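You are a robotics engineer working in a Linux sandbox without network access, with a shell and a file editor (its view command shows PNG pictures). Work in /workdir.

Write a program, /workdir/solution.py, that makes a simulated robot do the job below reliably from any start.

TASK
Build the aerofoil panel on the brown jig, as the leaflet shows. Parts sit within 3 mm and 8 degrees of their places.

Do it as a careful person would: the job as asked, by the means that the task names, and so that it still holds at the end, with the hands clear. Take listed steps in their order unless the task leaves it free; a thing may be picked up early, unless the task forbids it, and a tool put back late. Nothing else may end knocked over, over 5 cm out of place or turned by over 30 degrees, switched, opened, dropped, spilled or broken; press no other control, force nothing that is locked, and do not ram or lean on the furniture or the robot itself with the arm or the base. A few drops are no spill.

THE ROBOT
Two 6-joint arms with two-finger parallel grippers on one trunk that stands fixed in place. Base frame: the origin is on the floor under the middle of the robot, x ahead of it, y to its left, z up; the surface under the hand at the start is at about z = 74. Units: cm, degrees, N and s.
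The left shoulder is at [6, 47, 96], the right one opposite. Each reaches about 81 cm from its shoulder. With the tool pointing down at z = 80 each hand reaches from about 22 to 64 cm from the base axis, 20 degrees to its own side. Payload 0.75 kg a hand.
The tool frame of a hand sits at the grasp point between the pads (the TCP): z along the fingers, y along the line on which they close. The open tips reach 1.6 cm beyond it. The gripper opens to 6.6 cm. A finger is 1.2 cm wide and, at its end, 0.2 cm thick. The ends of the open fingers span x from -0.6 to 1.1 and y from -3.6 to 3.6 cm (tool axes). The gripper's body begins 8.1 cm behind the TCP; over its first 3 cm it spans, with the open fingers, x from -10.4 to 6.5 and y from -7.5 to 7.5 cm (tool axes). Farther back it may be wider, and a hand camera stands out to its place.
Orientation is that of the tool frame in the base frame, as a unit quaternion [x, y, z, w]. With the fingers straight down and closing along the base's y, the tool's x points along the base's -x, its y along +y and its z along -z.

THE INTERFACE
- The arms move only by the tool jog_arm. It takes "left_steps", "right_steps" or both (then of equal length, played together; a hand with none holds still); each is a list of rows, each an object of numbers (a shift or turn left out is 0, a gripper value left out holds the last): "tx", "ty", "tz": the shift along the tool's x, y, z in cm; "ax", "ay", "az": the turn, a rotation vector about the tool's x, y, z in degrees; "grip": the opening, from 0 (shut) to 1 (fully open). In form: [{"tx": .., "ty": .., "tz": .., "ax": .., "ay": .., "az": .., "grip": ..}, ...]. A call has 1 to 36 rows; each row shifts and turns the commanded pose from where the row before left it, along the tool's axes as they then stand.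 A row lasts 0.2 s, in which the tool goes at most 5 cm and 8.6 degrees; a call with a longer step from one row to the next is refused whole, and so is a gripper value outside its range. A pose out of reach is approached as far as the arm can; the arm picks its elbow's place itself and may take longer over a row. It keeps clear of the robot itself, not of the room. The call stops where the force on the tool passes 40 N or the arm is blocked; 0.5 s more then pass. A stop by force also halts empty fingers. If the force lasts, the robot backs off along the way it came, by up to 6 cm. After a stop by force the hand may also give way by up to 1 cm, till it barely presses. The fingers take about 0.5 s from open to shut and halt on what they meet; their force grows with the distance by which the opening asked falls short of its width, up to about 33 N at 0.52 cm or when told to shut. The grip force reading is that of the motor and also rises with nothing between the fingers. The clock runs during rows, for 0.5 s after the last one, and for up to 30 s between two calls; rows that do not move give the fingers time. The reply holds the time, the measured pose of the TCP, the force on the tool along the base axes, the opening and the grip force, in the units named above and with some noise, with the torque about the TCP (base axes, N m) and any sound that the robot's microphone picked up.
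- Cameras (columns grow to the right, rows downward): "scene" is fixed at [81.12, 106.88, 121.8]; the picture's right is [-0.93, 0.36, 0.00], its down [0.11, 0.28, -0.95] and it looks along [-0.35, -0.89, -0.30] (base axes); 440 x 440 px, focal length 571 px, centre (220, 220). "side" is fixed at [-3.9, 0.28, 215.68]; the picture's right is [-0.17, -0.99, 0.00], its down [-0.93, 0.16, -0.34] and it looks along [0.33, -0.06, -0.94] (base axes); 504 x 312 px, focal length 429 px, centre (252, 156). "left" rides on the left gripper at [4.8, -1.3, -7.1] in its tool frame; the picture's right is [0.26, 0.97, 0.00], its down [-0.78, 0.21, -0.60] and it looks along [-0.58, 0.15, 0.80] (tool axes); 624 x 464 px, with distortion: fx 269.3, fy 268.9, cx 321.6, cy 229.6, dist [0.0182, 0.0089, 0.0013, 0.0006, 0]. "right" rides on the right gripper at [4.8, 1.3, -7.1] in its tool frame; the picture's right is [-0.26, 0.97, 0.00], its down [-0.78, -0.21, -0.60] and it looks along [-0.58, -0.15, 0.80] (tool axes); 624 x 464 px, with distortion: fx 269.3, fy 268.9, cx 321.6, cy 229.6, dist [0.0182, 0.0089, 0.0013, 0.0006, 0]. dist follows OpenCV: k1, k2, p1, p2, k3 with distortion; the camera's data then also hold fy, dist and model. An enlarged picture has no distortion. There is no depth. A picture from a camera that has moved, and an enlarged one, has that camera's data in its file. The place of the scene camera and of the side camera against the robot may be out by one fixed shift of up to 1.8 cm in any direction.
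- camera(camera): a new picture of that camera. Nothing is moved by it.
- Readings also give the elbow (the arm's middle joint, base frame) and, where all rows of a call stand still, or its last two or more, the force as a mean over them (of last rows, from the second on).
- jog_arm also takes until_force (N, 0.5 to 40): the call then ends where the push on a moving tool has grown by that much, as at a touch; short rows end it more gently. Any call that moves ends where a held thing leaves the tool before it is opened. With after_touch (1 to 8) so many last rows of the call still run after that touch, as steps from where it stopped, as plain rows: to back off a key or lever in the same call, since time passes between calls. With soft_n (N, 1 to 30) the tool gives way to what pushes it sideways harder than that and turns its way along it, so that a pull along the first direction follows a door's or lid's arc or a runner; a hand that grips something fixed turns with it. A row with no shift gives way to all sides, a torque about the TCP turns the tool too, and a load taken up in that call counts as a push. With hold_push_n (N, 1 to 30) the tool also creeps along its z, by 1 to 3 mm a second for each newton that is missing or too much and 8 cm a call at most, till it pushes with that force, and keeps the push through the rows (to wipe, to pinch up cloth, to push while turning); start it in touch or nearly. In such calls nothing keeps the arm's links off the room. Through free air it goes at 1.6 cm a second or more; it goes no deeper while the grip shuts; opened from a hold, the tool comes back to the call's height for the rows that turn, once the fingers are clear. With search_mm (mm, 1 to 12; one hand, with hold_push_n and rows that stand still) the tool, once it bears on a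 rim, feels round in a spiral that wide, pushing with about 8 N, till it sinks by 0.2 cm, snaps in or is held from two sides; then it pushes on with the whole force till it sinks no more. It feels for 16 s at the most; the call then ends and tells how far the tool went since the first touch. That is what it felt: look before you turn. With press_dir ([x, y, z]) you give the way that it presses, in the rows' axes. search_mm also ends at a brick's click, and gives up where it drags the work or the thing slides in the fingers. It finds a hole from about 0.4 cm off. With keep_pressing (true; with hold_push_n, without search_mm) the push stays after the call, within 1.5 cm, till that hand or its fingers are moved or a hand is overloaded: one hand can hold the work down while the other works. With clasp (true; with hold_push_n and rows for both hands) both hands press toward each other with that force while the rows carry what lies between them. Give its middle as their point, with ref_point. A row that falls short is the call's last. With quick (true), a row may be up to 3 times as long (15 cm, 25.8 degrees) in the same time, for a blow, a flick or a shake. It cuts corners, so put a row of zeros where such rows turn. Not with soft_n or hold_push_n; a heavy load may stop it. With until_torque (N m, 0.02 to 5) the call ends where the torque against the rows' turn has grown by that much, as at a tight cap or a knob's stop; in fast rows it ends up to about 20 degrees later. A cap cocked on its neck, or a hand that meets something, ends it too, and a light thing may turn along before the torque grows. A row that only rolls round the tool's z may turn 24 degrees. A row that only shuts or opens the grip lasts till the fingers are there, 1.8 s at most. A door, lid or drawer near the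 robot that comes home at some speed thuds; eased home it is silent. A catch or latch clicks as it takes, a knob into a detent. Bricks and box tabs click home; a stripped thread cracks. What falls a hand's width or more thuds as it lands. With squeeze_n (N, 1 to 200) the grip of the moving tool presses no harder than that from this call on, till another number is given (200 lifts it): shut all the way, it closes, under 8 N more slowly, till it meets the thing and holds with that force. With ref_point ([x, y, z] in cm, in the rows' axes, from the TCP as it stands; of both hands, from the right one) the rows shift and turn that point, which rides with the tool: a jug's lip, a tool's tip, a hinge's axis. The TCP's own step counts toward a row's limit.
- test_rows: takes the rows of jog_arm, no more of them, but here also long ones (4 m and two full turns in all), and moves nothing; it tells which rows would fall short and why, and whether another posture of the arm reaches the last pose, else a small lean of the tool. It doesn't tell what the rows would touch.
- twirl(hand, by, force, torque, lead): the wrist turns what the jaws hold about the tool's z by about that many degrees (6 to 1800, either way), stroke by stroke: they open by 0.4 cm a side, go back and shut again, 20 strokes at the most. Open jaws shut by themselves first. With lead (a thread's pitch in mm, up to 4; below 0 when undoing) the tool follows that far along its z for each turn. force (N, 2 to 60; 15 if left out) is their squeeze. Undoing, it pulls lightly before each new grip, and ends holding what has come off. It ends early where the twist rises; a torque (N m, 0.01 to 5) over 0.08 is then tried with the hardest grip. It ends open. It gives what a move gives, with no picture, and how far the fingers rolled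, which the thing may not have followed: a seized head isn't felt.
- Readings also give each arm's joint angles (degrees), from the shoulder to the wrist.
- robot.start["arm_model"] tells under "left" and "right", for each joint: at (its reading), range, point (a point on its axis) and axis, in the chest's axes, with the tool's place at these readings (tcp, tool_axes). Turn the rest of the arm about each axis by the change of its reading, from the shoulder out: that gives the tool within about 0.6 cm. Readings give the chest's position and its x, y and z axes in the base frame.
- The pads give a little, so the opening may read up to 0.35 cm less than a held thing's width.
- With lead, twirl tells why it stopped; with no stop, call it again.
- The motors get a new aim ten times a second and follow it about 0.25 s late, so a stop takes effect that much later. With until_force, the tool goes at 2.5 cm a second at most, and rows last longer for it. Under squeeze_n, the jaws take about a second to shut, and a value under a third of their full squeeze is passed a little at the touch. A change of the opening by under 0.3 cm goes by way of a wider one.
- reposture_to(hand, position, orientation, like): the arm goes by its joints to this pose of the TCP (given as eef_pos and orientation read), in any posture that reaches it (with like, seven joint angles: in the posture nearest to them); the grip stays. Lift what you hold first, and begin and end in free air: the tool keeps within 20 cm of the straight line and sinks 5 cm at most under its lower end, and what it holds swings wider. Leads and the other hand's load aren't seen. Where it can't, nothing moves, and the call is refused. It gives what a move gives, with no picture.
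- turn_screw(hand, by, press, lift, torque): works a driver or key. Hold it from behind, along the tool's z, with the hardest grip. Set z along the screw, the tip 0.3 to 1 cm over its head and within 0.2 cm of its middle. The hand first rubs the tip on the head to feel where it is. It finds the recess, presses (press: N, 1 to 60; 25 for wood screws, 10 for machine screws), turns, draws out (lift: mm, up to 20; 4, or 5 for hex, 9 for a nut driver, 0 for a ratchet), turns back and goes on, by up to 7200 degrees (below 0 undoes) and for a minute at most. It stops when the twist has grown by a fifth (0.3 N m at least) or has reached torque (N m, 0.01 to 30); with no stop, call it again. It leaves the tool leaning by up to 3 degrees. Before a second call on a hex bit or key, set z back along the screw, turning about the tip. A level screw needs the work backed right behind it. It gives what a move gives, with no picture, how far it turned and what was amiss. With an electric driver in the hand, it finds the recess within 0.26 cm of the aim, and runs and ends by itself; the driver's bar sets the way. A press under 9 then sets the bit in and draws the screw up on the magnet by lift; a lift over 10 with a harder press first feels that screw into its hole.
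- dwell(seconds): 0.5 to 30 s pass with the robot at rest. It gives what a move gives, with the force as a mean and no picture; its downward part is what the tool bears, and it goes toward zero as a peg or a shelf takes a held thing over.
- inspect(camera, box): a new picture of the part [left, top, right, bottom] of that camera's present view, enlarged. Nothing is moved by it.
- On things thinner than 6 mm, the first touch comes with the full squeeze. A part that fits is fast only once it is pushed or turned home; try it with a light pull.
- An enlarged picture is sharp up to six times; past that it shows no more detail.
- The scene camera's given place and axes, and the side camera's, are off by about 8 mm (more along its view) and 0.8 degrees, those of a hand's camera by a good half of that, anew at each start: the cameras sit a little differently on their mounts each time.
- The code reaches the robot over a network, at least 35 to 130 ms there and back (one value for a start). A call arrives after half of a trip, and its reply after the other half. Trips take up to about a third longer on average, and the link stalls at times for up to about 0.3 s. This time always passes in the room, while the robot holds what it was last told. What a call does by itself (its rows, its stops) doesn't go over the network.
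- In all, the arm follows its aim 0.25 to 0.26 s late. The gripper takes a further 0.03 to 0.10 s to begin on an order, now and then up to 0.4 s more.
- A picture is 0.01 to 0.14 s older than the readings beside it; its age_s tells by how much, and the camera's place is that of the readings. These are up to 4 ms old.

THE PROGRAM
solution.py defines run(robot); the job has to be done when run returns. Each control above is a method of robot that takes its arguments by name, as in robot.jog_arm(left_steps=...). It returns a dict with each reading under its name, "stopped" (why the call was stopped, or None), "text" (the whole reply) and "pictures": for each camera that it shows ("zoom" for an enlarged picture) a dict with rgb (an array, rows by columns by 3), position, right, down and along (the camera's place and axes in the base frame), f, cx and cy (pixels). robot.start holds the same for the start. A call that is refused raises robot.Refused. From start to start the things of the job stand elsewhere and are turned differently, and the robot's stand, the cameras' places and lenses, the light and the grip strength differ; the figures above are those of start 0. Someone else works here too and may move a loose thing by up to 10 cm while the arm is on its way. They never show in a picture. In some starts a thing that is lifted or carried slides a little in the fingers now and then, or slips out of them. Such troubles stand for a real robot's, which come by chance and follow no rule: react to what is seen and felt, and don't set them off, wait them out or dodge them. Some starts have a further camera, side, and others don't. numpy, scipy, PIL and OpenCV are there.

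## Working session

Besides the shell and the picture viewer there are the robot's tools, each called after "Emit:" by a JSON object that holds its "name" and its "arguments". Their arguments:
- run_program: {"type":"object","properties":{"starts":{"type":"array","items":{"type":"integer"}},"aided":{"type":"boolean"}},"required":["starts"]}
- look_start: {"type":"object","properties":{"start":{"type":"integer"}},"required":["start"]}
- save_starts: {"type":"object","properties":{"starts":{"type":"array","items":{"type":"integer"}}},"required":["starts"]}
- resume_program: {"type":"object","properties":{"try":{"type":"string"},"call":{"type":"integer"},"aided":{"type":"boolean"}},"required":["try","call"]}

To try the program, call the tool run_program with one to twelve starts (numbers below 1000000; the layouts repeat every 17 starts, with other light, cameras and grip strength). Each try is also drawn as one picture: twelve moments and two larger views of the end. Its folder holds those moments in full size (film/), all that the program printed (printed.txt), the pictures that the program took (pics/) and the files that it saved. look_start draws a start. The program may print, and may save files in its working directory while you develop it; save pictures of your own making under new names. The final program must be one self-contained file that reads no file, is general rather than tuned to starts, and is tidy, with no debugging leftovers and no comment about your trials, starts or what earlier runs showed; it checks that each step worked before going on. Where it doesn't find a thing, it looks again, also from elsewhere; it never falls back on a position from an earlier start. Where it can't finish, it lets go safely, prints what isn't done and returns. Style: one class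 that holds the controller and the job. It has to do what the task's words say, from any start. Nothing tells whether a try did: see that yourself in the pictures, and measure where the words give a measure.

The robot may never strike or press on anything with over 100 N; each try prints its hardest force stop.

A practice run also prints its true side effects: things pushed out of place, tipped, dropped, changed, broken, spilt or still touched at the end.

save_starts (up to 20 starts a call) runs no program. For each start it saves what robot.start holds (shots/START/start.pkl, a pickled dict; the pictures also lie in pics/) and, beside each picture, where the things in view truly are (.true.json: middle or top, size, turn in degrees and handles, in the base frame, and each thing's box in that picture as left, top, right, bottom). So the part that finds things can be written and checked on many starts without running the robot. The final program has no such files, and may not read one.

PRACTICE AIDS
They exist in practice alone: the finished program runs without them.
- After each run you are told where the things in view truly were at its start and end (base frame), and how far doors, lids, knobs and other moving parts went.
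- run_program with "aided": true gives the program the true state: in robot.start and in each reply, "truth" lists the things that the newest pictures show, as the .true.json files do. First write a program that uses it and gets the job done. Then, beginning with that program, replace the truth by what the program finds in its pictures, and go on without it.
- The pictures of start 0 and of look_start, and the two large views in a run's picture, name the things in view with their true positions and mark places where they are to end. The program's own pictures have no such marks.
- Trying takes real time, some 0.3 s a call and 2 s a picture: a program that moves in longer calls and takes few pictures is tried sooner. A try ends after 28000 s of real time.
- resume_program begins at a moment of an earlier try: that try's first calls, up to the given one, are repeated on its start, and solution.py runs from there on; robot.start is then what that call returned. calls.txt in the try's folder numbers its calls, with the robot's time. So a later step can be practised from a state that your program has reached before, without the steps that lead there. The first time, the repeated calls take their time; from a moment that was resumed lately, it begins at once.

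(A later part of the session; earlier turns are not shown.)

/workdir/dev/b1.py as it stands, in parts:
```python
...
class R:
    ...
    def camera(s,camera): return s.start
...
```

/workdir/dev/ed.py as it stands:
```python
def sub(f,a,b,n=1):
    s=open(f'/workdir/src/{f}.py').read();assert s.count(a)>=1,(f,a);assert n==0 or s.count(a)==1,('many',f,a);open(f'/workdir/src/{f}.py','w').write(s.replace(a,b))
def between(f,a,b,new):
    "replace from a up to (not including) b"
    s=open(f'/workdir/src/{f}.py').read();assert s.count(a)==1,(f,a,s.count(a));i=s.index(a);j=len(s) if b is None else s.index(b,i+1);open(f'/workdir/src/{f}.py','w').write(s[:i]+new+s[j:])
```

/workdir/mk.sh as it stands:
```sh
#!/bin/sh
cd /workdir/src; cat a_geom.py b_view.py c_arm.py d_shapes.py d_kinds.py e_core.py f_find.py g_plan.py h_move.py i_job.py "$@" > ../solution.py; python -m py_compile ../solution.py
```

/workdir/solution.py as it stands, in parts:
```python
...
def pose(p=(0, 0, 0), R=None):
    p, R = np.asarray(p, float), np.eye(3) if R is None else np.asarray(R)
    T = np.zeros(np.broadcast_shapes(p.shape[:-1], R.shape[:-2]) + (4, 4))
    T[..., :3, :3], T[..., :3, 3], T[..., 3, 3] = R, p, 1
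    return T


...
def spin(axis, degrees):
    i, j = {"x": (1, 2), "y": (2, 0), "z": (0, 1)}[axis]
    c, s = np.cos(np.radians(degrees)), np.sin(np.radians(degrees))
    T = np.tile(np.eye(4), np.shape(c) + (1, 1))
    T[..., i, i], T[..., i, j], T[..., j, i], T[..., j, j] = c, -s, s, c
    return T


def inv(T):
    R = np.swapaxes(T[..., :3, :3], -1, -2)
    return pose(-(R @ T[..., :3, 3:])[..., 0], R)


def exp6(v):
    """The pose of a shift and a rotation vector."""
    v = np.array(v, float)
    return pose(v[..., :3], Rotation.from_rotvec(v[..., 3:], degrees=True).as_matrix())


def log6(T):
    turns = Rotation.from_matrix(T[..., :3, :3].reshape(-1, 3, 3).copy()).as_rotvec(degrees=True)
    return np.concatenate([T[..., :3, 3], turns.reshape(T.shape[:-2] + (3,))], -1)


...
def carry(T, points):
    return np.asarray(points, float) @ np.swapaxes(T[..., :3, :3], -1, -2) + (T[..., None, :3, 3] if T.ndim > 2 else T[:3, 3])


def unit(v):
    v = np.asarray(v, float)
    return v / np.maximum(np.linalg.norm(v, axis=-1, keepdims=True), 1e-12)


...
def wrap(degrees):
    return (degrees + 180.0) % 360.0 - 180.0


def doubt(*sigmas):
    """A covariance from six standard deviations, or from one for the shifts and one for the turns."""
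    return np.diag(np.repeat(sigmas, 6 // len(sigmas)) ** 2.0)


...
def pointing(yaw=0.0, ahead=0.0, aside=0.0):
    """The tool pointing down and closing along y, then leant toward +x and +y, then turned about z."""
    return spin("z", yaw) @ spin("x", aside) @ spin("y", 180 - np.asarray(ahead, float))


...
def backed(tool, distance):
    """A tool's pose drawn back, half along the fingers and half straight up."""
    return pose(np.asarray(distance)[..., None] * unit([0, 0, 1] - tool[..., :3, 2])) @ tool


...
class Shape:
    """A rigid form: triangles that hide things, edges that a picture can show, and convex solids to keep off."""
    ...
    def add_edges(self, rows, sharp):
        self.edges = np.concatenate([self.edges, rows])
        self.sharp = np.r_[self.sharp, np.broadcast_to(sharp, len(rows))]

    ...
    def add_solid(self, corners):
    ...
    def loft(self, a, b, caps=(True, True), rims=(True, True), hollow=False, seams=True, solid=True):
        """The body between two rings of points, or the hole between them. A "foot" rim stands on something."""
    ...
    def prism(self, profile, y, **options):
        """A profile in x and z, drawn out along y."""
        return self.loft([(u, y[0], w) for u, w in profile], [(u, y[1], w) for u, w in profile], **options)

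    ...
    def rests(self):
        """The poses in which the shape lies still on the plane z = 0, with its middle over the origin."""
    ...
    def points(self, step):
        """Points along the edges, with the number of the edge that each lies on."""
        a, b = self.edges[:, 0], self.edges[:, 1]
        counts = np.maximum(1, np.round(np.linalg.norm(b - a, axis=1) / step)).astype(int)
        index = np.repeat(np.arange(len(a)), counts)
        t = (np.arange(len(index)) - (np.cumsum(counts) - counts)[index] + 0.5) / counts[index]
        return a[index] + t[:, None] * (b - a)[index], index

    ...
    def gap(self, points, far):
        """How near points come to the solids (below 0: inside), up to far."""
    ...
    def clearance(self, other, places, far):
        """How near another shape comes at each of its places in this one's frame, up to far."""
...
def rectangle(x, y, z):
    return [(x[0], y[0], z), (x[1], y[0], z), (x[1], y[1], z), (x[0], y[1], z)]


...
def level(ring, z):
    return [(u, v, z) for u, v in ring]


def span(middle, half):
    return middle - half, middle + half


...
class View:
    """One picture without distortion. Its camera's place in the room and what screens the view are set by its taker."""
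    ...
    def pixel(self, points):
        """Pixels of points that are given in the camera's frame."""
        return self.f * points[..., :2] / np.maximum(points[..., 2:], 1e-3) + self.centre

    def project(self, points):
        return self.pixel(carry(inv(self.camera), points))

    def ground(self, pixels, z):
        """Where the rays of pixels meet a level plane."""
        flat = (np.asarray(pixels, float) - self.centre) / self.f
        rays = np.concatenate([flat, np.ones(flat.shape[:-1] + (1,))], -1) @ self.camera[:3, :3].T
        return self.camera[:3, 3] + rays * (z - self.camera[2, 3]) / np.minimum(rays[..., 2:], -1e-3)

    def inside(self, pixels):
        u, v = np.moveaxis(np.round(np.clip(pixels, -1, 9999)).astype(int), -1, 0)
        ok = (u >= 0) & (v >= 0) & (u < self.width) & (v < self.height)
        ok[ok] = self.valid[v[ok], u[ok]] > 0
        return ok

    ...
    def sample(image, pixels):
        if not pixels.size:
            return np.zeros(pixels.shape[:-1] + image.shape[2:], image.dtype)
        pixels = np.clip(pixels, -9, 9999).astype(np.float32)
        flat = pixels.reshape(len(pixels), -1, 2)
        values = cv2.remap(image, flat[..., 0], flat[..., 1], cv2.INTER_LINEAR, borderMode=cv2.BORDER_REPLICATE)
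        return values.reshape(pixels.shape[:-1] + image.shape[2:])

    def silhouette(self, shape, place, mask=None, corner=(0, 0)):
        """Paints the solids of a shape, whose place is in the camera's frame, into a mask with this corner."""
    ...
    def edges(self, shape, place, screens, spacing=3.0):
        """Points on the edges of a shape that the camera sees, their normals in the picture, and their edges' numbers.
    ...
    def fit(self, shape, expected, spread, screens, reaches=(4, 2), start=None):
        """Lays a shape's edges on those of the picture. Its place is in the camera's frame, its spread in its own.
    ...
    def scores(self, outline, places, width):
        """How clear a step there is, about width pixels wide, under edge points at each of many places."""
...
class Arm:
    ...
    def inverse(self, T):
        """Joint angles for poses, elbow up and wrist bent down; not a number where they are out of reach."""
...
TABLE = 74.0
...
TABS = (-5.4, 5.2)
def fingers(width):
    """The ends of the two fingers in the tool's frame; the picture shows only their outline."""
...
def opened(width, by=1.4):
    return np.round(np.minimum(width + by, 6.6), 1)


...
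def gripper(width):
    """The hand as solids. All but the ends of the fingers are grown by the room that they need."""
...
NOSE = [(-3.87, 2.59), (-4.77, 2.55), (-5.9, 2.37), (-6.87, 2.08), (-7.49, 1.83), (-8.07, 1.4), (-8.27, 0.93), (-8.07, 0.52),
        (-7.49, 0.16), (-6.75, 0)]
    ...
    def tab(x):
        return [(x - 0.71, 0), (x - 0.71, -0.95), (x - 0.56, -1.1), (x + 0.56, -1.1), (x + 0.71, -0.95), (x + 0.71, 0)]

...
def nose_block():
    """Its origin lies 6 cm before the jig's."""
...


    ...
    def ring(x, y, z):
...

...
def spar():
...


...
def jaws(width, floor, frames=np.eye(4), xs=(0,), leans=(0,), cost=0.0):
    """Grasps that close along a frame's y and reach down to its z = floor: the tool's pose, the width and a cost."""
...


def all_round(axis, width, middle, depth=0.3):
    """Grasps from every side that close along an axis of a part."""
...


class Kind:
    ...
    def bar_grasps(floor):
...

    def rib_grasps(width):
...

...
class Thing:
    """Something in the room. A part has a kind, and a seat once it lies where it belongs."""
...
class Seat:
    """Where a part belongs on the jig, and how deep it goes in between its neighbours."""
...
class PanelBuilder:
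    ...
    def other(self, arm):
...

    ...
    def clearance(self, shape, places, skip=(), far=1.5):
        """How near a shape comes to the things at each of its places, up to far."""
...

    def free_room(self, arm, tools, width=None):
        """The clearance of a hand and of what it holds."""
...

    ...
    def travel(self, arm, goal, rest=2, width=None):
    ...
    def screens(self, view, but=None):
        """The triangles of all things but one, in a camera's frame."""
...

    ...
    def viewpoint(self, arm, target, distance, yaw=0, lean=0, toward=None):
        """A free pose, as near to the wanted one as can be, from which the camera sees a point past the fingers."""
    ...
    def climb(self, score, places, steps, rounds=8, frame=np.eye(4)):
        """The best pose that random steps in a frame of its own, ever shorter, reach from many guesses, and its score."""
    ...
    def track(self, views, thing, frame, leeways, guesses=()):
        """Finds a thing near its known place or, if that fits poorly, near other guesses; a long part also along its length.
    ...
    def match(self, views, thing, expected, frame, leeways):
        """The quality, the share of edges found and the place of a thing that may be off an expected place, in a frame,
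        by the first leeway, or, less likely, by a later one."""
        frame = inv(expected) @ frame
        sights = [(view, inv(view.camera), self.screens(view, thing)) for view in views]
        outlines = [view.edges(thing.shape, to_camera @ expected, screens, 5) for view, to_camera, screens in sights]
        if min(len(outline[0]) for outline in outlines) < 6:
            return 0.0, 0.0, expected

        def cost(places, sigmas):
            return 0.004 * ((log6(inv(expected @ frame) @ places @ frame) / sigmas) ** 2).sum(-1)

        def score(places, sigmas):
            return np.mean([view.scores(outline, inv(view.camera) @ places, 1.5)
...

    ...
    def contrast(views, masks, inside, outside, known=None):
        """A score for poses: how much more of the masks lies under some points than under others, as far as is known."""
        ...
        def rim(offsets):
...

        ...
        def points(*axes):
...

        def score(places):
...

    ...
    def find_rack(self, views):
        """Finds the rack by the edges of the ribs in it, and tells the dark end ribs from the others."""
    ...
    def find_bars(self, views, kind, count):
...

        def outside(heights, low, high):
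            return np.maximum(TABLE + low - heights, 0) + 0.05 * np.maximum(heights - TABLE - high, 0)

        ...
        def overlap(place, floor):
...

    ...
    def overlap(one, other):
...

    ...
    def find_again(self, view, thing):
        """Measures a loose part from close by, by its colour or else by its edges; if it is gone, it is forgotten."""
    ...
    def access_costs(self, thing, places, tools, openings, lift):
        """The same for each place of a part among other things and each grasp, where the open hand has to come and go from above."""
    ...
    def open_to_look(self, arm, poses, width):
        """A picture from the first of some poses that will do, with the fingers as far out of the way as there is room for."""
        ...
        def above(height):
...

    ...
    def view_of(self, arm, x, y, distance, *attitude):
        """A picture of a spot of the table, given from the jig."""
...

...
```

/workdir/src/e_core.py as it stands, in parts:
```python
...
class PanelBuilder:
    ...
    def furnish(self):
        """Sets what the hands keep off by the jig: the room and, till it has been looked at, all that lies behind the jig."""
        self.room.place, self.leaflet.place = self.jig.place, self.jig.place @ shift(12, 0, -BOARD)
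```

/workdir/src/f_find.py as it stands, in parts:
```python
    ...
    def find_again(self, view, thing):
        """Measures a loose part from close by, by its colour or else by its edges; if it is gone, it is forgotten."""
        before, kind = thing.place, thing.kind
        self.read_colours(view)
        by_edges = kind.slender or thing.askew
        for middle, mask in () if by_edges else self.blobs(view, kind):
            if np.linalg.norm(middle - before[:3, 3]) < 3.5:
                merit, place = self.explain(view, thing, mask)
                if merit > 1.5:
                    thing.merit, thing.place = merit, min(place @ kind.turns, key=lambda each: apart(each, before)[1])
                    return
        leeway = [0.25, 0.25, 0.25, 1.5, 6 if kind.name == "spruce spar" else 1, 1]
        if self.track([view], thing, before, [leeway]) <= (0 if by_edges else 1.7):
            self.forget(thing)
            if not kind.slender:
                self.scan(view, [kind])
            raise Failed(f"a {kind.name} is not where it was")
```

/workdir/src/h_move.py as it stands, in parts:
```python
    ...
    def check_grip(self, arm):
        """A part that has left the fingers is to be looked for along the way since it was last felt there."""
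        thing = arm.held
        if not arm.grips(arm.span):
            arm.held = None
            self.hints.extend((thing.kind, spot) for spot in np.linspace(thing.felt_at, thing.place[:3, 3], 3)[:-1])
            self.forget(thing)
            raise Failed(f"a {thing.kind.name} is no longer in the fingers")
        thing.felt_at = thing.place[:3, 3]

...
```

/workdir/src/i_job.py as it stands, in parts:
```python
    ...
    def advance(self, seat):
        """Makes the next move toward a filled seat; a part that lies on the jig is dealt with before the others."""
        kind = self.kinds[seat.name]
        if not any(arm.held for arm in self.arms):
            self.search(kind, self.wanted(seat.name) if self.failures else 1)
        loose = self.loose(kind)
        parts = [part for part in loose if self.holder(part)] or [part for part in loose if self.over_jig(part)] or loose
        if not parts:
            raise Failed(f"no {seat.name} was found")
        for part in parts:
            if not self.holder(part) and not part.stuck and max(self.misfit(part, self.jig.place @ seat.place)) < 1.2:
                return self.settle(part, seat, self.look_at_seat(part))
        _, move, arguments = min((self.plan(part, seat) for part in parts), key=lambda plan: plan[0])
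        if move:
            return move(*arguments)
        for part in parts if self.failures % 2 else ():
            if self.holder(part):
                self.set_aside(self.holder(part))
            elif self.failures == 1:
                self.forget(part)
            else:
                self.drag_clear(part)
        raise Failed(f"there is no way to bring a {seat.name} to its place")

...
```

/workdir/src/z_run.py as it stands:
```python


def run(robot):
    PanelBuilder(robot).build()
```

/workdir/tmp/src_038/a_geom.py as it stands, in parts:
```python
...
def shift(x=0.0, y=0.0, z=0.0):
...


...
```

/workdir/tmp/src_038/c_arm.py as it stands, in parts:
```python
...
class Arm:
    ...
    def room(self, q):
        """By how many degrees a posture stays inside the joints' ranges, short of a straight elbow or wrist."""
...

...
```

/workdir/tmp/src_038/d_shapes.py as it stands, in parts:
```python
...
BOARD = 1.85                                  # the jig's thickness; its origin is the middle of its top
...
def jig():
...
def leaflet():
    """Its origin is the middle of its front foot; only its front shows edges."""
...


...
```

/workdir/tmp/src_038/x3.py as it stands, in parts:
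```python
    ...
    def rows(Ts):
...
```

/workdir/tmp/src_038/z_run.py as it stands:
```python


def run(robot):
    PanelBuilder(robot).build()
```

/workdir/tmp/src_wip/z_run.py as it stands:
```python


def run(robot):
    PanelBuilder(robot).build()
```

```bash
cd /workdir/dev; python - <<'E'
from ed import *
between('e_core','        self.room.place, self.leaflet.place = self.jig.place, self.jig',None,'        self.room.place, self.leaflet.place = self.jig.place, self.jig.place @ shift(12, 0, -BOARD)\n\n')
s=open('/workdir/src/e_core.py').read().rstrip('\n')+'\n';open('/workdir/src/e_core.py','w').write(s)
s=open('/workdir/src/f_find.py').read();open('/workdir/src/f_find.py','w').write('\n'+s.lstrip('\n'))
sub('f_find','f"a {kind.name} is not where it was"','f"the {kind.name} is not where it was"')
sub('h_move','f"a {thing.kind.name} is no longer','f"the {thing.kind.name} is no longer')
sub('i_job','to bring a {seat.name} to','to bring the {seat.name} to')
E
cd ..; rm -rf tmp/src_pre; cp -r src tmp/src_pre; for f in a_geom b_view c_arm d_shapes d_kinds e_core f_find g_plan h_move i_job; do awk -v f=$f 'length($0)>120 {print f":"NR": "$0}' src/$f.py; done
```

```text
a_geom:56:     return np.asarray(points, float) @ np.swapaxes(T[..., :3, :3], -1, -2) + (T[..., None, :3, 3] if T.ndim > 2 else T[:3, 3])
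a_geom:186:         return self.loft(rectangle(x, y, z[0]), rectangle(x, y, z[1]), rims=("foot" if standing else True, True), **options)
a_geom:194:         self.add_edges(np.concatenate([carry(place, other.edges[:, :2]), other.edges[:, 2:] @ place[:3, :3].T], 1), other.sharp)
a_geom:204:             if (hull.equations[:, :3] @ foot + hull.equations[:, 3]).max() < 0 and all(T[2, :3] @ plane[:3] > -0.97 for T in found):
a_geom:228:         return np.einsum("nk,nkd->nd", random.dirichlet([1, 1, 1], count), self.triangles[chosen]), unit(normals[chosen])
a_geom:253:                 result[near] = np.minimum(result[near], a.gap(carry(T, b.cloud).reshape(-1, 3), far).reshape(len(T), -1).min(1))
b_view:37:             self.rgb = np.maximum(cv2.remap(self.rgb, *View.maps[key], cv2.INTER_CUBIC, borderMode=cv2.BORDER_REPLICATE), 0)
b_view:125:         Gives the place, its covariance, and the share (plain and by rarity) and the number of the points that were found."""
b_view:136:             slope = np.c_[normals, -(normals * seen[:, :2]).sum(1) / seen[:, 2]] * (self.f / seen[:, 2:]) @ place[:3, :3]
c_arm:6:     """The geometry of one arm (waist, shoulder, elbow, forearm roll, wrist pitch, tool roll) and what is known of it."""
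c_arm:47:         slope = np.arctan2(np.hypot(x, y), z) - np.arctan2(self.forearm * np.sin(bend), upper + self.forearm * np.cos(bend))
c_arm:56:         read = {key[len(self.name) + 1:]: np.array(value) for key, value in reply.items() if key.startswith(self.name + "_")}
c_arm:73:         return self.inverse(pose(-self.errors[12:]) @ inv(self.trim) @ tool @ inv(exp6(self.errors[6:12]))) - self.errors[:6]
d_shapes:54:             shape.loft(rectangle(span(x, 0.75), span(y, half), -0.19), rectangle(span(x, 0.84), span(y, half + 0.09), 0),
d_shapes:68: NOSE = [(-3.87, 2.59), (-4.77, 2.55), (-5.9, 2.37), (-6.87, 2.08), (-7.49, 1.83), (-8.07, 1.4), (-8.27, 0.93), (-8.07, 0.52),
d_shapes:76:     profile = (NOSE + tab(TABS[0]) + [(-3.87, 0), (-3.72, 0.15), (-3.72, 0.8), (-2.86, 0.8), (-2.86, 0.15), (-2.71, 0)] + tab(TABS[1])
d_shapes:77:                + [(8.73, 0), (8.73, 0.28), (6.2, 1.02), (3.51, 1.7), (3.36, 1.56), (3.36, 0.98), (2.5, 0.98), (2.5, 1.8), (2.35, 1.96),
d_shapes:84:         shape.prism(ring * radius + [x, z] + np.sign(ring[:, :1]) * [length, 0], span(0, half), caps=(False, False), hollow=True, seams=False)
d_shapes:91:     return Shape().prism([(x, max(z, 0.12)) for x, z in profile], span(0, 2.05)).add_solid(rectangle((-0.8, 2.1), span(0, 1.9), 0) + [(0, 0, 1)])
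d_shapes:95:     shape = nose_block().loft(rectangle((-0.46, 1.25), span(0, 0.29), 2.3), rectangle((-0.46, 1.25), span(0, 0.29), 4.58), rims=(False, True))
d_shapes:110:     for inner, outer in ((ring(0.77, 1.33, 1.549), ring(1.69, 2.04, 1.55)), (ring(0.63, 1.19, 0), ring(1.55, 1.9, 0.001))):
d_shapes:118:     return shape.loft(level(ring, 2.28), level(ring, 2.66), rims=("foot", True)).loft(level(ring, 2.86), level(ring, 3.03))
d_kinds:6:     tools = shift(x, 0, floor + 0.5 * abs(np.sin(np.radians(lean)))) @ pointing(0, lean) @ spin("z", flip) @ shift(-0.24, 0, -1.62)
d_kinds:7:     return [(frame @ tool, width, cost + abs(slant) / 45) for frame in frames.reshape(-1, 4, 4) for tool, slant in zip(tools, lean)]
d_kinds:17:     """A kind of part: its form, its colour by warmth (red over blue), redness (over green) and brightness, and its grasps."""
d_kinds:33:         self.grasps = [grasp for grasp in grasps if shape.clearance(gripper(round(grasp[1] + 0.2, 1)), grasp[0][None], 0.1)[0] > 0]
d_kinds:47:         upright = [grasp for x, floor, cost in ((-6.8, 0.8, 5), (-4.5, 1.1, 3), (-2.1, 1.1, 1), (-0.1, 1.1, 0), (1.9, 0.7, 1), (4.6, 0.3, 3),
d_kinds:48:                                                 (6.6, 0.15, 5)) for grasp in jaws(width, floor, xs=[x], leans=leans, cost=cost)]
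d_kinds:50:                 + jaws(2.5, 0.03 - width / 2, shift(-1, 0, 1.25) @ spin("x", np.array([90, -90])), leans=(-20, 0, 20), cost=3))
d_kinds:53:         return all_round("y", 4.1, (0.4, 0, 1.3)) + all_round("x", 4.5, (0, 0, 1.0), 0.4) + all_round("z", 2.55, (1.2, 0, 1.28))
d_kinds:58:         Kind("carbon tube", tube(), lambda warm, red, bright: (bright < -0.55) & (abs(warm) < 0.25), bar_grasps(-0.35), bar_spots,
d_kinds:63:              lambda warm, red, bright: ((warm < -0.15) | (abs(warm - 0.3) < 0.15)) & (bright < -0.4), rib_grasps(0.6), rib_spots),
d_kinds:64:         Kind("foam block", nose_block(), lambda warm, red, bright: (warm < -0.12) & (warm > -0.45) & (red < 0.48 * warm),
d_kinds:66:              twins=[ends[1], upset("x", 2.6), upset("y", 2.6)], squeeze=8, drops=(1.05,), play=(0.8, 0.1, 0.5, 1, 9, 1), clarity=1.55,
d_kinds:78:              jaws(0.58, 3.0, xs=[0.4], leans=leans) + all_round("y", 0.58, (0.4, 0, 3.7), 0.2) + nose_grasps(), [(0.4, 0, 4.58)],
d_kinds:105:             + [Seat("tray", shift(-0.2), 2.5), Seat("servo", shift(-0.2), 1.55), Seat("spruce spar", shift(-3.29, 0, 2.2), 0.8),
e_core:7: TROUBLE = Failed, ArithmeticError, IndexError, ValueError, cv2.error      # the others come of pictures that make no sense
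e_core:23:         self.things = [self.jig, self.room, self.trunk, self.leaflet, self.rack, self.stand, self.right.body, self.left.body]
e_core:77:         self.call("reposture_to", hand=arm.name, position=tool[:3, 3].tolist(), like=np.insert(arm.aim * arm.signs, 2, 0).tolist(),
e_core:104:                                                      for thing in self.things if thing not in skip and thing.place is not None], 0)
e_core:123:             return self.free_room(arm, tools, width) >= np.minimum((rooms[:, None] - 0.15 + 0.08 * distance + 0.008 * angle).min(0), 1.2)
e_core:130:         drawn_back = arm.joints(np.r_[backed(ends[:, None], back), ends[:, None] @ shift(z=-back), shift(z=back) @ ends[:, None]])
e_core:133:                        np.linspace(*nodes, 60) + self.random.normal([0, -8, 0, 0, 0, 0], [14, 8, 10, 10, 12, 25], (60, 6))]
e_core:178:         return np.concatenate([view.fingers] + [carry(inv(view.camera) @ thing.place, thing.shape.triangles) for thing in self.things
e_core:202:         place, left_over, share, _, count = view.fit(self.reference, expected, spread, self.screens(view, self.jig), (5, 3, 2), start)
e_core:221:         return np.log(view.sample(view.tone, pixels)), (view.sample(view.free, pixels) > 0) & view.inside(pixels) & (seen[..., 2] > 2), cells
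e_core:227:         warm = np.where(red > np.log(272), red - blue > 0.15, (red - blue > 0.35) & (red - green > 0.05))      # paler where the red is clipped
e_core:237:         rough = shift(*corners.mean(0), TABLE + BOARD) @ spin("z", wrap(2 * np.degrees(np.arctan2(short[1], short[0]))) / 2)
e_core:294:         """Looks over the table, and again at whatever is brown there, till the jig shows well enough to calibrate on."""
e_core:321:             for y, distance, yaw, lean, toward in ((6, 26, 0, 0, 0), (12, 19, 0, 0, 0), (8, 20, 0, 25, 0), (8, 20, 40, 0, 40),
e_core:330:         """Sets what the hands keep off by the jig: the room and, till it has been looked at, all that lies behind the jig."""
f_find:12:             if thing.place is not None and thing not in (self.jig, self.room, self.trunk, view.arm.body) and (thing.kind is None or thing.seat is not None):
f_find:32:         """The best pose that random steps in a frame of its own, ever shorter, reach from many guesses, and its score."""
f_find:36:             places = np.r_[places, np.repeat(places, 30, 0) @ frame @ exp6(moves * (self.random.random(moves.shape) < 0.6)) @ inv(frame)]
f_find:41:         """Finds a thing near its known place or, if that fits poorly, near other guesses; a long part also along its length.
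f_find:69:                 found, bins = ((abs(offsets) < 1.3) & (strengths > 0.06)).any(1), np.round(points[:, 1] / 0.4).astype(int) + 88
f_find:70:                 say = np.minimum(np.linalg.norm(further - pixels, axis=1) / 3.2, 1) ** 3      # little where it is seen end on
f_find:71:                 votes += 0.4 * np.bincount(bins, say * (2 * found - 1), 177) / np.maximum(np.bincount(bins, minlength=177), 1)
f_find:98:             return np.mean([fit.quality for fit in fits]) - cost(place, sigmas) - handicap, np.mean([fit.share for fit in fits]), place
f_find:105:                 close = np.linalg.norm(log6(inv(guesses[scores.argmax()] @ frame) @ guesses @ frame) / leeways[0] * (sigmas > leeways[0]), axis=1) < 1.5
f_find:106:                 start = self.climb(lambda places: score(places, sigmas), guesses[close], np.array(leeways[0]) / 2, 2, frame)[0]
f_find:113:         """A score for poses: how much more of the masks lies under some points than under others, as far as is known."""
f_find:133:         self.leaflet.place, _ = self.climb(self.contrast(views, paper, rim([0.25, 0.8, 1.6]), [rim([-0.25, -0.8, -1.6])]),
f_find:134:                                            self.jig.place @ shift(x, y, -BOARD) @ spin("z", yaw), [0.6, 1.2, 0, 0, 0, 2])
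f_find:137:         """Finds the stand by its two dark bars. Spars may hide their ends, so a place square before the jig has a head start."""
f_find:143:             return darkness(places) - 0.12 * np.minimum(abs(carry(places, inside) - carry(square, inside)).max((1, 2)), 1.5)
f_find:175:         face = [(x, 0.25 * np.sign((inv(place) @ view.camera)[1, 3]), z) for x, z in ((-5, 2.1), (-4.4, 2.1), (-2, 2.1), (-1, 2.05), (0.5, 1.9))]
f_find:197:             spots = np.concatenate([view.ground(np.argwhere(mask)[:, ::-1], TABLE + 1) for view, mask in zip(views, masks)])
f_find:205:                 place, merit = self.climb(lambda places: score(places) - outside(carry(places, axis[[0, -1]])[..., 2], 0.3, 1.8).sum(1),
f_find:210:             thing, spread = Thing(kind.shape, place, kind), doubt(0.2, 0.4, 0.4, 1.2, 12 * (kind.name == "spruce spar") + 0.1, 0.5)
f_find:246:         spots = [view.ground(self.random.choice(np.argwhere(sign > 0)[:, ::-1], 8000), TABLE + self.random.uniform(0, 8, (8000, 1)))
f_find:253:         along = pose(a) @ spin("z", np.degrees(np.arctan2(*(b - a).T[1::-1]))) @ spin("y", -np.degrees(np.arcsin(unit(b - a)[:, 2])))
f_find:264:                 total += 2 * (areas * view.sample(cv2.GaussianBlur(sign, (0, 0), blur), view.pixel(seen))).mean(1) / len(views)
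f_find:270:         turns = spin("y" if kind.long else "x", roll) @ spin("z", flip) if kind.slender else pose(R=Rotation.create_group("O").as_matrix())
f_find:273:             start, merit = self.climb(lambda places: score(places, 1), (place @ pose(middle) @ turn @ pose(-middle))[None], steps, 6, pose(middle))
f_find:299:             rays = unit(view.ground(outline[:, 0], TABLE) - view.camera[:3, 3]) * np.linalg.norm(middle - view.camera[:3, 3])
f_find:305:         """The merit of the resting pose of a part that best fills a patch, and that pose. One like its last has a head start."""
f_find:318:             return (view.silhouette(thing.shape, to_camera @ place, np.zeros(patch.shape, np.uint8), corner) > 0) & known
f_find:327:             return 0.4 * np.clip(4 * view.sample(view.colours[2], view.project(carry(place, thing.kind.white))) + 0.4, 0, 1).mean() - 0.1
f_find:330:             gaps = self.board.gap(carry(inv(self.jig.place) @ shift(z=-0.8 * (floor > TABLE)) @ place, thing.shape.cloud), 1)
f_find:343:                         place = pose(middle - view.ground(np.array([columns.mean(), rows.mean()]) + corner, floor + half)) @ place
f_find:350:                 results.append((overlap(place, floor) + share + 0.02 * found / np.sqrt(patch.sum()) + 0.08 * (k == 0), place))
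f_find:354:         """Enters a loose part that was seen well enough, unless it would lie inside the frame or a better sighting has its place."""
f_find:356:         if thing.merit <= 1.5 or any(other.shape.clearance(thing.shape, (inv(other.place) @ thing.place)[None], 0.1) < -0.5 for other in frame):
f_find:364:         return other.shape.gap(carry(inv(other.place) @ one.place, one.shape.cloud * 0.6 + one.shape.cloud.mean(0) * 0.4), 0.3).mean() < 0.2
g_plan:10:         """The same for each place of a part among other things and each grasp, where the open hand has to come and go from above."""
g_plan:32:         distances = np.array([abs(np.linalg.norm(spots[:, :2, 3] - arm.shoulder[:2], axis=1) - 38) for arm in self.arms])
g_plan:33:         best = sorted({each.argmin() for each in (*distances, distances.max(0))}) if len(spots) and not thing.kind.long else []
g_plan:34:         return (spots[best, None, None] @ shift(z=-1) @ spin("z", np.arange(0, 360, 20))[:, None] @ thing.kind.rests[:1]).reshape(-1, 4, 4)
g_plan:43:         return self.clearance(thing.shape, shift(z=1.1) @ thing.place[None], [other for other in self.things if not other.seat])[0] < -0.2
g_plan:46:         """What the arms' grasps cost on top, so that other ways are taken after a failure or when one was tried again and again."""
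g_plan:52:         return 5 * np.maximum(repeats.ravel() - 2, 0) + np.random.default_rng(self.failures).random(repeats.size) * min(2.5 * self.failures, 12)
g_plan:67:         seating = self.access_costs(thing, goals, tools, opened(widths, 0.5), 0) + 6 * np.repeat(kind.drops - kind.drops[0], len(kind.turns))[:, None]
g_plan:76:             taking = np.maximum(*(self.access_costs(thing, sources, tools, opened(widths, by), 0.3) for by in (1.4, 0.1)))
g_plan:81:             relays = [(places, self.reach_costs(places[:, None] @ tools)) for places in (self.meeting_places(), self.table_places(thing))]
g_plan:130:                     gripper(opened(width)), shift(z=leaving) @ others @ shift(z=-coming), 0.4) for coming, leaving in ((0, 0), (6, 0), (0, 6))], 0)
g_plan:139:         postures = [[arm.joints(places @ grasp[0] @ shift(z=-back)) for back in (0, 6)] for arm, grasp in zip(arms, grasps)]
g_plan:141:             total += abs(at - arm.q).max(1) / 150 + np.where((arm.room(before) > 3) & (abs(before[:, 0]) < 76), 0, np.inf)
g_plan:145:             shapes = [(thing.shape, places[[k]])] + [(gripper(3.0), places[[k]] @ grasp[0] @ shift(z=np.array([0, -6]))) for grasp in grasps]
h_move:9:             tools.extend(a @ exp6(log6(inv(a) @ b) * np.linspace(0, 1, int(max(distance / 0.9, angle / 4)) + 2)[1:, None]))
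h_move:28:             if np.linalg.norm((miss + [0, 0, low]) * [1, 1, 0.3 if sink else 1], axis=1).max() < tolerance * (1 + 0.1 * k):
h_move:38:         """Takes a hand down, or another way, to a pose, or till the aim lies that far ahead because it bears on something."""
h_move:49:         that was just picked up may be the other way round. Tells whether it lies much as before, so that the plan still holds."""
h_move:97:         """A picture from the first of some poses that will do, with the fingers as far out of the way as there is room for."""
h_move:110:         self.find_again(self.open_to_look(arm, backed(place @ grasp[0], np.array([6.5, 5.5, 4.5, 3.5, 2.6])), grasp[1]), thing)
h_move:163:         tools = tools[np.argsort(np.linalg.norm(tools[:, :3, 3] - carry(self.jig.place, (-5, 30 * arm.side, 0)), axis=1))]
h_move:166:             some = some[self.clearance(arm.held.shape, shift(z=1.6) @ some @ arm.hold, [arm.held, arm.body], 1.9) >= 1.9]
h_move:212:             self.travel(helper, self.viewpoint(helper, carry(self.jig.place, (seat.place[0, 3], 17 * helper.side, 1)), 21), width=6.6)
h_move:259:         """Shoves a part toward its place if it can be; else presses on it where it lies highest, and draws it that way."""
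h_move:276:         """Draws a part that lies too close to something to be grasped into the open, with the shut fingers on top of it."""
h_move:311:         if self.track(views, thing, place, [[0.15, 0.15, 0.2, 1, 1.5, 0.7], thing.kind.play], guesses) > thing.kind.clarity:
h_move:318:         """Makes sure that a part lies in its seat: presses it home if it is a little off, and looks again if in doubt."""
i_job:15:             if self.find_rack([self.view_of(left, -2, y, distance), self.view_of(left, -2, y, distance - 6, -90, 25, -90)]):
i_job:48:                 if all(np.linalg.norm(carry(thing.place, thing.shape.cloud.mean(0)) - spot) > 2.5 for thing in self.things if thing.kind and not thing.seat):
i_job:54:         spots = np.array([(x, y) for x in (-20, -7, 6, 19) for y in (-44, -28, -10, 10, 28) if x < 15 or abs(y) > 20], float)
i_job:55:         spots, here = list(spots + self.random.normal(size=spots.shape) * 2), np.array([-20, 0] if kind.long else [0, -20])
i_job:107:         parts = [part for part in loose if self.holder(part)] or [part for part in loose if self.over_jig(part)] or loose
i_job:152:         """Looks the finished panel over from both ends; a part in doubt loses its seat. The ribs hide and hold the lower spar."""
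i_job:160:             best = sorted(views, key=lambda view: -len(view.edges(thing.shape, inv(view.camera) @ place, self.screens(view, thing))[0]))
```

```bash
cd /workdir/dev; cat > e9.py <<'EOF'
import textwrap
F={};E={}
def src(f): return F.setdefault(f,open(f'/workdir/tmp/src_pre/{f}.py').read().split('\n'))
def R(n,text,last=None):
    l=src(f)[n-1];ind=l[:len(l)-len(l.lstrip())]
    E.setdefault(f,[]).append((n,last or n,[ind+t if t else t for t in text.split('\n')]))
def W(n,before):
    l=src(f)[n-1];assert l.count(before)==1,(f,n,before,l.count(before));i=l.index(before);st=[];q=False
    for k,c in enumerate(l[:i]):
        if c=='"': q=not q
        if q: continue
        if c in '([{': st.append(k)
        if c in ')]}' and st: st.pop()
    col=st[-1]+1 if st else len(l)-len(l.lstrip())
    E.setdefault(f,[]).append((n,n,[l[:i].rstrip(),' '*col+l[i:]]))
def D(n,text): R(n,'"""'+text+'"""')
f='a_geom'
R(56,'origins = T[..., None, :3, 3] if T.ndim > 2 else T[:3, 3]\nreturn np.asarray(points, float) @ np.swapaxes(T[..., :3, :3], -1, -2) + origins')
R(186,'rims = "foot" if standing else True, True\nreturn self.loft(rectangle(x, y, z[0]), rectangle(x, y, z[1]), rims=rims, **options)')
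R(194,'ends, normals = carry(place, other.edges[:, :2]), other.edges[:, 2:] @ place[:3, :3].T\nself.add_edges(np.concatenate([ends, normals], 1), other.sharp)')
R(204,'steady = (hull.equations[:, :3] @ foot + hull.equations[:, 3]).max() < 0\nif steady and all(T[2, :3] @ plane[:3] > -0.97 for T in found):')
R(228,'weights = random.dirichlet([1, 1, 1], count)\nreturn np.einsum("nk,nkd->nd", weights, self.triangles[chosen]), unit(normals[chosen])')
R(253,'gaps = a.gap(carry(T, b.cloud).reshape(-1, 3), far)\nresult[near] = np.minimum(result[near], gaps.reshape(len(T), -1).min(1))')
f='b_view'
R(37,'self.rgb = cv2.remap(self.rgb, *View.maps[key], cv2.INTER_CUBIC, borderMode=cv2.BORDER_REPLICATE).clip(0)')
R(125,'Gives the place, its covariance, and the share (plain and by rarity) and number of the points found."""')
R(136,'slope = np.c_[normals, -(normals * seen[:, :2]).sum(1) / seen[:, 2]] * (self.f / seen[:, 2:])\nslope = slope @ place[:3, :3]')
f='c_arm'
D(6,'The geometry of one arm (waist, shoulder, elbow, forearm roll, wrist pitch, tool roll), and its state.')
R(47,'sagging = np.arctan2(self.forearm * np.sin(bend), upper + self.forearm * np.cos(bend))\nslope = np.arctan2(np.hypot(x, y), z) - sagging'.replace('sagging','below'))
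R(56,'prefix = self.name + "_"\nread = {key[len(prefix):]: np.array(value) for key, value in reply.items() if key.startswith(prefix)}')
R(73,'plain = pose(-self.errors[12:]) @ inv(self.trim) @ tool @ inv(exp6(self.errors[6:12]))\nreturn self.inverse(plain) - self.errors[:6]')
f='d_shapes'
W(54,'rectangle(span(x, 0.84)')
R(68,'NOSE = [(-3.87, 2.59), (-4.77, 2.55), (-5.9, 2.37), (-6.87, 2.08), (-7.49, 1.83), (-8.07, 1.4), (-8.27, 0.93),\n        (-8.07, 0.52), (-7.49, 0.16), (-6.75, 0)]',69)
R(76,'''lower_notch = [(-3.87, 0), (-3.72, 0.15), (-3.72, 0.8), (-2.86, 0.8), (-2.86, 0.15), (-2.71, 0)]
tail = [(8.73, 0), (8.73, 0.28), (6.2, 1.02)]
tube_notch = [(3.51, 1.7), (3.36, 1.56), (3.36, 0.98), (2.5, 0.98), (2.5, 1.8), (2.35, 1.96)]
back = [(0.7, 2.24), (-1.0, 2.46)]
upper_notch = [(-2.71, 2.58), (-2.86, 2.43), (-2.86, 1.8), (-3.72, 1.8), (-3.72, 2.44)]
profile = NOSE + tab(TABS[0]) + lower_notch + tab(TABS[1]) + tail + tube_notch + back + upper_notch''',78)
R(84,'hole = ring * radius + [x, z] + np.sign(ring[:, :1]) * [length, 0]\nshape.prism(hole, span(0, half), caps=(False, False), hollow=True, seams=False)')
R(91,'shape = Shape().prism([(x, max(z, 0.12)) for x, z in profile], span(0, 2.05))\nreturn shape.add_solid(rectangle((-0.8, 2.1), span(0, 1.9), 0) + [(0, 0, 1)])')
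R(95,'mast = [rectangle((-0.46, 1.25), span(0, 0.29), z) for z in (2.3, 4.58)]\nshape = nose_block().loft(*mast, rims=(False, True))')
W(110,'(ring(0.63, 1.19, 0),')
R(118,'shape.loft(level(ring, 2.28), level(ring, 2.66), rims=("foot", True))\nreturn shape.loft(level(ring, 2.86), level(ring, 3.03))')
f='d_kinds'
R(6,'tips = shift(x, 0, floor + 0.5 * abs(np.sin(np.radians(lean)))) @ pointing(0, lean) @ spin("z", flip)\ntools = tips @ shift(-0.24, 0, -1.62)')
W(7,'for frame in')
D(17,'A kind of part: its form, its grasps, and its colour by warmth (red over blue), redness and brightness.')
W(33,'if shape.clearance')
R(47,'''along = (-6.8, 0.8, 5), (-4.5, 1.1, 3), (-2.1, 1.1, 1), (-0.1, 1.1, 0), (1.9, 0.7, 1), (4.6, 0.3, 3), (6.6, 0.15, 5)
upright = [grasp for x, floor, cost in along for grasp in jaws(width, floor, xs=[x], leans=leans, cost=cost)]
flat = shift(-1, 0, 1.25) @ spin("x", np.array([90, -90]))'''.replace('along = (-6.8, 0.8, 5), (-4.5, 1.1, 3), (-2.1, 1.1, 1), (-0.1, 1.1, 0), (1.9, 0.7, 1), (4.6, 0.3, 3), (6.6, 0.15, 5)','along = zip((-6.8, -4.5, -2.1, -0.1, 1.9, 4.6, 6.6), (0.8, 1.1, 1.1, 1.1, 0.7, 0.3, 0.15), (5, 3, 1, 0, 1, 3, 5))'.replace('along = zip(','along = zip(').replace(', (5, 3, 1',',\n            (5, 3, 1')),48)
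R(50,'+ jaws(2.5, 0.03 - width / 2, flat, leans=(-20, 0, 20), cost=3))')
R(53,'return (all_round("y", 4.1, (0.4, 0, 1.3)) + all_round("x", 4.5, (0, 0, 1.0), 0.4)\n        + all_round("z", 2.55, (1.2, 0, 1.28)))')
W(58,'bar_grasps(-0.35)');W(63,'rib_grasps(0.6)');W(64,'lambda warm');W(66,'play=(');W(78,'[(0.4, 0, 4.58)]')
R(105,'+ [Seat("tray", shift(-0.2), 2.5), Seat("servo", shift(-0.2), 1.55),\n   Seat("spruce spar", shift(-3.29, 0, 2.2), 0.8), Seat("carbon tube", shift(2.93, 0, 1.38), 1.0),\n   Seat("pitot block", shift(-6), 2.6)])',106)
f='e_core'
R(7,'TROUBLE = Failed, ArithmeticError, IndexError, ValueError, cv2.error     # also those of pictures that make no sense')
W(23,'self.right.body');W(77,'like=np.insert')
R(103,'''others = [thing for thing in self.things if thing not in skip and thing.place is not None]
rooms = [thing.shape.clearance(shape, inv(thing.place) @ places, far) for thing in others]
return np.min([np.full(len(places), far)] + rooms, 0)''',104)
R(123,'need = np.minimum((rooms[:, None] - 0.15 + 0.08 * distance + 0.008 * angle).min(0), 1.2)\nreturn self.free_room(arm, tools, width) >= need')
W(130,'shift(z=back) @ ends')
R(133,'np.linspace(*nodes, 60)\n+ self.random.normal([0, -8, 0, 0, 0, 0], [14, 8, 10, 10, 12, 25], (60, 6))]')
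R(178,'''others = [thing for thing in self.things if thing not in (but, view.arm.body) and thing.place is not None]
return np.concatenate([view.fingers] + [carry(inv(view.camera) @ thing.place, thing.shape.triangles)
                                        for thing in others])''',179)
R(202,'screens = self.screens(view, self.jig)\nplace, left_over, share, _, count = view.fit(self.reference, expected, spread, screens, (5, 3, 2), start)')
R(221,'visible = (view.sample(view.free, pixels) > 0) & view.inside(pixels) & (seen[..., 2] > 2)\nreturn np.log(view.sample(view.tone, pixels)), visible, cells')
R(227,'clipped = red > np.log(272)\nwarm = np.where(clipped, red - blue > 0.15, (red - blue > 0.35) & (red - green > 0.05))')
R(237,'yaw = wrap(2 * np.degrees(np.arctan2(short[1], short[0]))) / 2\nrough = shift(*corners.mean(0), TABLE + BOARD) @ spin("z", yaw)')
D(294,'Looks over the table, and again at whatever is brown, till the jig shows well enough to calibrate on.')
R(321,'''for y, distance, yaw, lean, toward in ((6, 26, 0, 0, 0), (12, 19, 0, 0, 0), (8, 20, 0, 25, 0),
                                       (8, 20, 40, 0, 40), (4, 20, 80, 25, 90), (4, 20, 130, 20, 40),
                                       (8, 19, 180, 35, 0)):''',322)
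D(330,'Sets the room by the jig, and keeps the hands off the space behind it till the leaflet has been found.')
f='f_find'
R(12,'fixed = thing.place is not None and (thing.kind is None or thing.seat is not None)\nif fixed and thing not in (self.jig, self.room, self.trunk, view.arm.body):')
D(32,'The best pose that ever shorter random steps, in a frame of its own, reach from guesses, and its score.')
R(36,'moves *= self.random.random(moves.shape) < 0.6\nplaces = np.r_[places, np.repeat(places, 30, 0) @ frame @ exp6(moves) @ inv(frame)]')
R(41,'"""Finds a thing near its known place or else near other guesses; a long part also along its length.')
R(69,'''found = ((abs(offsets) < 1.3) & (strengths > 0.06)).any(1)
bins = np.round(points[:, 1] / 0.4).astype(int) + 88
say = np.minimum(np.linalg.norm(further - pixels, axis=1) / 3.2, 1) ** 3      # little if seen end on
counts = np.maximum(np.bincount(bins, minlength=177), 1)
votes += 0.4 * np.bincount(bins, say * (2 * found - 1), 177) / counts''',71)
R(98,'quality = np.mean([fit.quality for fit in fits]) - cost(place, sigmas) - handicap\nreturn quality, np.mean([fit.share for fit in fits]), place')
R(105,'''off_best = log6(inv(guesses[scores.argmax()] @ frame) @ guesses @ frame)
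close = np.linalg.norm(off_best / leeways[0] * (sigmas > leeways[0]), axis=1) < 1.5
steps = np.array(leeways[0]) / 2
start, _ = self.climb(lambda places: score(places, sigmas), guesses[close], steps, 2, frame)''',106)
D(113,'A score for poses: how much more of the masks lies under some points than under others, where known.')
R(133,'''score = self.contrast(views, paper, rim([0.25, 0.8, 1.6]), [rim([-0.25, -0.8, -1.6])])
guesses = self.jig.place @ shift(x, y, -BOARD) @ spin("z", yaw)
self.leaflet.place, _ = self.climb(score, guesses, [0.6, 1.2, 0, 0, 0, 2])''',134)
D(137,'Finds the stand by its two dark bars. Spars may hide their ends, so a place in line with the jig wins ties.')
R(143,'off = abs(carry(places, inside) - carry(square, inside)).max((1, 2))\nreturn darkness(places) - 0.12 * np.minimum(off, 1.5)')
R(175,'side = 0.25 * np.sign((inv(place) @ view.camera)[1, 3])\nface = [(x, side, z) for x, z in ((-5, 2.1), (-4.4, 2.1), (-2, 2.1), (-1, 2.05), (0.5, 1.9))]')
W(197,'for view, mask in zip')
R(205,'''place, merit = self.climb(lambda places: score(places) - unlikely(places),
                          guesses, [0.3, 2, 0.4, 1.5, 0, 1])''',206)
l=src(f);k=[i for i,x in enumerate(l) if 'def outside(heights' in x][0]+1
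R(k,'''def unlikely(places):
    heights = carry(places, axis[[0, -1]])[..., 2] - TABLE
    return (np.maximum(0.3 - heights, 0) + 0.05 * np.maximum(heights - 1.8, 0)).sum(1)''',k+1)
R(210,'roll = 12.1 if kind.name == "spruce spar" else 0.1\nthing, spread = Thing(kind.shape, place, kind), doubt(0.2, 0.4, 0.4, 1.2, roll, 0.5)')
W(246,'TABLE + self.random.uniform')
R(253,'heading, slope = np.degrees([np.arctan2(*(b - a).T[1::-1]), np.arcsin(unit(b - a)[:, 2])])\nalong = pose(a) @ spin("z", heading) @ spin("y", -slope)')
R(264,'votes = view.sample(cv2.GaussianBlur(sign, (0, 0), blur), view.pixel(seen))\ntotal += 2 * (areas * votes).mean(1) / len(views)')
R(270,'turns = spin("y" if kind.long else "x", roll) @ spin("z", flip)')
R(272,'for turn in turns if kind.slender else pose(R=Rotation.create_group("O").as_matrix()):')
R(273,'turned = place @ pose(middle) @ turn @ pose(-middle)\nstart, merit = self.climb(lambda places: score(places, 1), turned[None], steps, 6, pose(middle))')
R(299,'eye = view.camera[:3, 3]\nrays = unit(view.ground(outline[:, 0], TABLE) - eye) * np.linalg.norm(middle - eye)')
D(305,'The merit and the resting pose of a part that best fills a patch; one like its last has a head start.')
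R(318,'own = view.silhouette(thing.shape, to_camera @ place, np.zeros(patch.shape, np.uint8), corner)\nreturn (own > 0) & known')
R(327,'bright = view.sample(view.colours[2], view.project(carry(place, thing.kind.white)))\nreturn 0.4 * np.clip(4 * bright + 0.4, 0, 1).mean() - 0.1')
R(330,'sunk = inv(self.jig.place) @ shift(z=-0.8 * (floor > TABLE)) @ place\ngaps = self.board.gap(carry(sunk, thing.shape.cloud), 1)')
R(343,'drawn_middle = view.ground(np.array([columns.mean(), rows.mean()]) + corner, floor + half)\nplace = pose(middle - drawn_middle) @ place')
R(350,'merit = overlap(place, floor) + share + 0.02 * found / np.sqrt(patch.sum()) + 0.08 * (k == 0)\nresults.append((merit, place))')
R(354,'''"""Enters a loose part that was seen well enough, unless it cuts the frame or a better sighting is there."""
skip = [other for other in self.things if thing.kind.slender or not (other.seat and other.kind.slender)]
if thing.merit <= 1.5 or self.clearance(thing.shape, thing.place[None], skip, 0.1)[0] < -0.5:''',356)
R(364,'core = one.shape.cloud * 0.6 + one.shape.cloud.mean(0) * 0.4\nreturn other.shape.gap(carry(inv(other.place) @ one.place, core), 0.3).mean() < 0.2')
f='g_plan'
D(10,'The same for each place of a part and each grasp, where the open hand has to come and go from above.')
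R(32,'''if thing.kind.long or not len(spots):
    return np.zeros((0, 4, 4))
distances = [abs(np.linalg.norm(spots[:, :2, 3] - arm.shoulder[:2], axis=1) - 38) for arm in self.arms]
best = sorted({each.argmin() for each in (*distances, np.maximum(*distances))})
return (spots[best, None] @ shift(z=-1) @ spin("z", np.arange(0, 360, 20)) @ thing.kind.rests[0]).reshape(-1, 4, 4)'''.replace('return (spots[best, None] @ shift(z=-1) @ spin("z", np.arange(0, 360, 20)) @ thing.kind.rests[0]).reshape(-1, 4, 4)','places = spots[best, None] @ shift(z=-1) @ spin("z", np.arange(0, 360, 20)) @ thing.kind.rests[0]\nreturn places.reshape(-1, 4, 4)'),34)
R(43,'unseated = [other for other in self.things if not other.seat]\nreturn self.clearance(thing.shape, shift(z=1.1) @ thing.place[None], unseated)[0] < -0.2')
D(46,'What the grasps cost on top, so that other ways are taken after a failure or many tries of the same.')
R(52,'chance = np.random.default_rng(self.failures).random(repeats.size) * min(2.5 * self.failures, 12)\nreturn 5 * np.maximum(repeats.ravel() - 2, 0) + chance')
R(67,'seating = self.access_costs(thing, goals, tools, opened(widths, 0.5), 0)\nseating += 6 * np.repeat(kind.drops - kind.drops[0], len(kind.turns))[:, None]')
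W(76,'for by in');W(81,'for places in (')
R(129,'''hand, other = gripper(opened(grasp[1], 0.8)), gripper(opened(width))
room[widths == width] = np.min([hand.clearance(other, shift(z=leaving) @ others @ shift(z=-coming), 0.4)
                                for coming, leaving in ((0, 0), (6, 0), (0, 6))], 0)''',130)
W(139,'for arm, grasp in')
R(141,'reachable = (arm.room(before) > 3) & (abs(before[:, 0]) < 76)\ntotal += abs(at - arm.q).max(1) / 150 + np.where(reachable, 0, np.inf)')
R(145,'hands = [(gripper(3.0), places[[k]] @ grasp[0] @ shift(z=np.array([0, -6]))) for grasp in grasps]\nshapes = [(thing.shape, places[[k]])] + hands')
f='h_move'
R(9,'shares = np.linspace(0, 1, int(max(distance / 0.9, angle / 4)) + 2)[1:, None]\ntools.extend(a @ exp6(log6(inv(a) @ b) * shares))')
R(28,'worst = np.linalg.norm((miss + [0, 0, low]) * [1, 1, 0.3 if sink else 1], axis=1).max()\nif worst < tolerance * (1 + 0.1 * k):')
D(38,'Takes a hand down, or another way, to a pose, or till it bears on something with its aim so far ahead.')
R(48,'''"""Finds how a part lies in the fingers. Tells whether it lies much as before, so that the plan still holds.

It is flat between the pads, but may have slid or turned; one just picked up may be the other way round."""''',49)
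D(97,'A picture from the first of some poses that will do, with the fingers as wide open as there is room for.')
R(110,'in_front = backed(place @ grasp[0], np.array([6.5, 5.5, 4.5, 3.5, 2.6]))\nself.find_again(self.open_to_look(arm, in_front, grasp[1]), thing)')
R(163,'beside_jig = carry(self.jig.place, (-5, 30 * arm.side, 0))\ntools = tools[np.argsort(np.linalg.norm(tools[:, :3, 3] - beside_jig, axis=1))]')
R(166,'room = self.clearance(arm.held.shape, shift(z=1.6) @ some @ arm.hold, [arm.held, arm.body], 1.9)\nsome = some[room >= 1.9]')
R(212,'end = carry(self.jig.place, (seat.place[0, 3], 17 * helper.side, 1))\nself.travel(helper, self.viewpoint(helper, end, 21), width=6.6)')
D(259,'Shoves a part toward its place if it can be; else presses on its highest spot and draws it that way.')
D(276,'Draws a part that lies too close to something for any grasp into the open, with shut fingers on its top.')
R(311,'leeways = [0.15, 0.15, 0.2, 1, 1.5, 0.7], thing.kind.play\nif self.track(views, thing, place, leeways, guesses) > thing.kind.clarity:')
D(318,'Makes sure that a part lies in its seat: presses it home if it is a little off, and looks again.')
f='i_job'
R(15,'views = [self.view_of(left, -2, y, distance), self.view_of(left, -2, y, distance - 6, -90, 25, -90)]\nif self.find_rack(views):')
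R(48,'parts = [thing for thing in self.things if thing.kind and not thing.seat]\nif all(np.linalg.norm(carry(part.place, part.shape.cloud.mean(0)) - spot) > 2.5 for part in parts):')
R(54,'''spots = [(x, y) for x in (-20, -7, 6, 19) for y in (-44, -28, -10, 10, 28) if x < 15 or abs(y) > 20]
spots = list(self.random.normal(spots, 2))
here = np.array([-20, 0] if kind.long else [0, -20])''',55)
R(107,'parts = list(filter(self.holder, loose)) or list(filter(self.over_jig, loose)) or loose')
R(152,'"""Looks the panel over from both ends; a part in doubt loses its seat. The ribs hold the lower spar."""')
R(160,'shown = [len(view.edges(thing.shape, inv(view.camera) @ place, self.screens(view, thing))[0]) for view in views]\nbest = [views[k] for k in np.argsort(shown)[::-1]]'.replace(' for view in views]','\n         for view in views]'))
for f,es in E.items():
    L=list(src(f))
    for a,b,t in sorted(es,reverse=True): L[a-1:b]=t
    open(f'/workdir/src/{f}.py','w').write('\n'.join(L))
EOF
python e9.py; cd ..; ./mk.sh z_run.py; awk 'length($0)>120 {print NR": "$0}' solution.py; wc -l solution.py
```

```text
1347:         """Finds the stand by its two dark bars. Spars may hide their ends, so a place in line with the jig wins ties."""
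2319 solution.py
```

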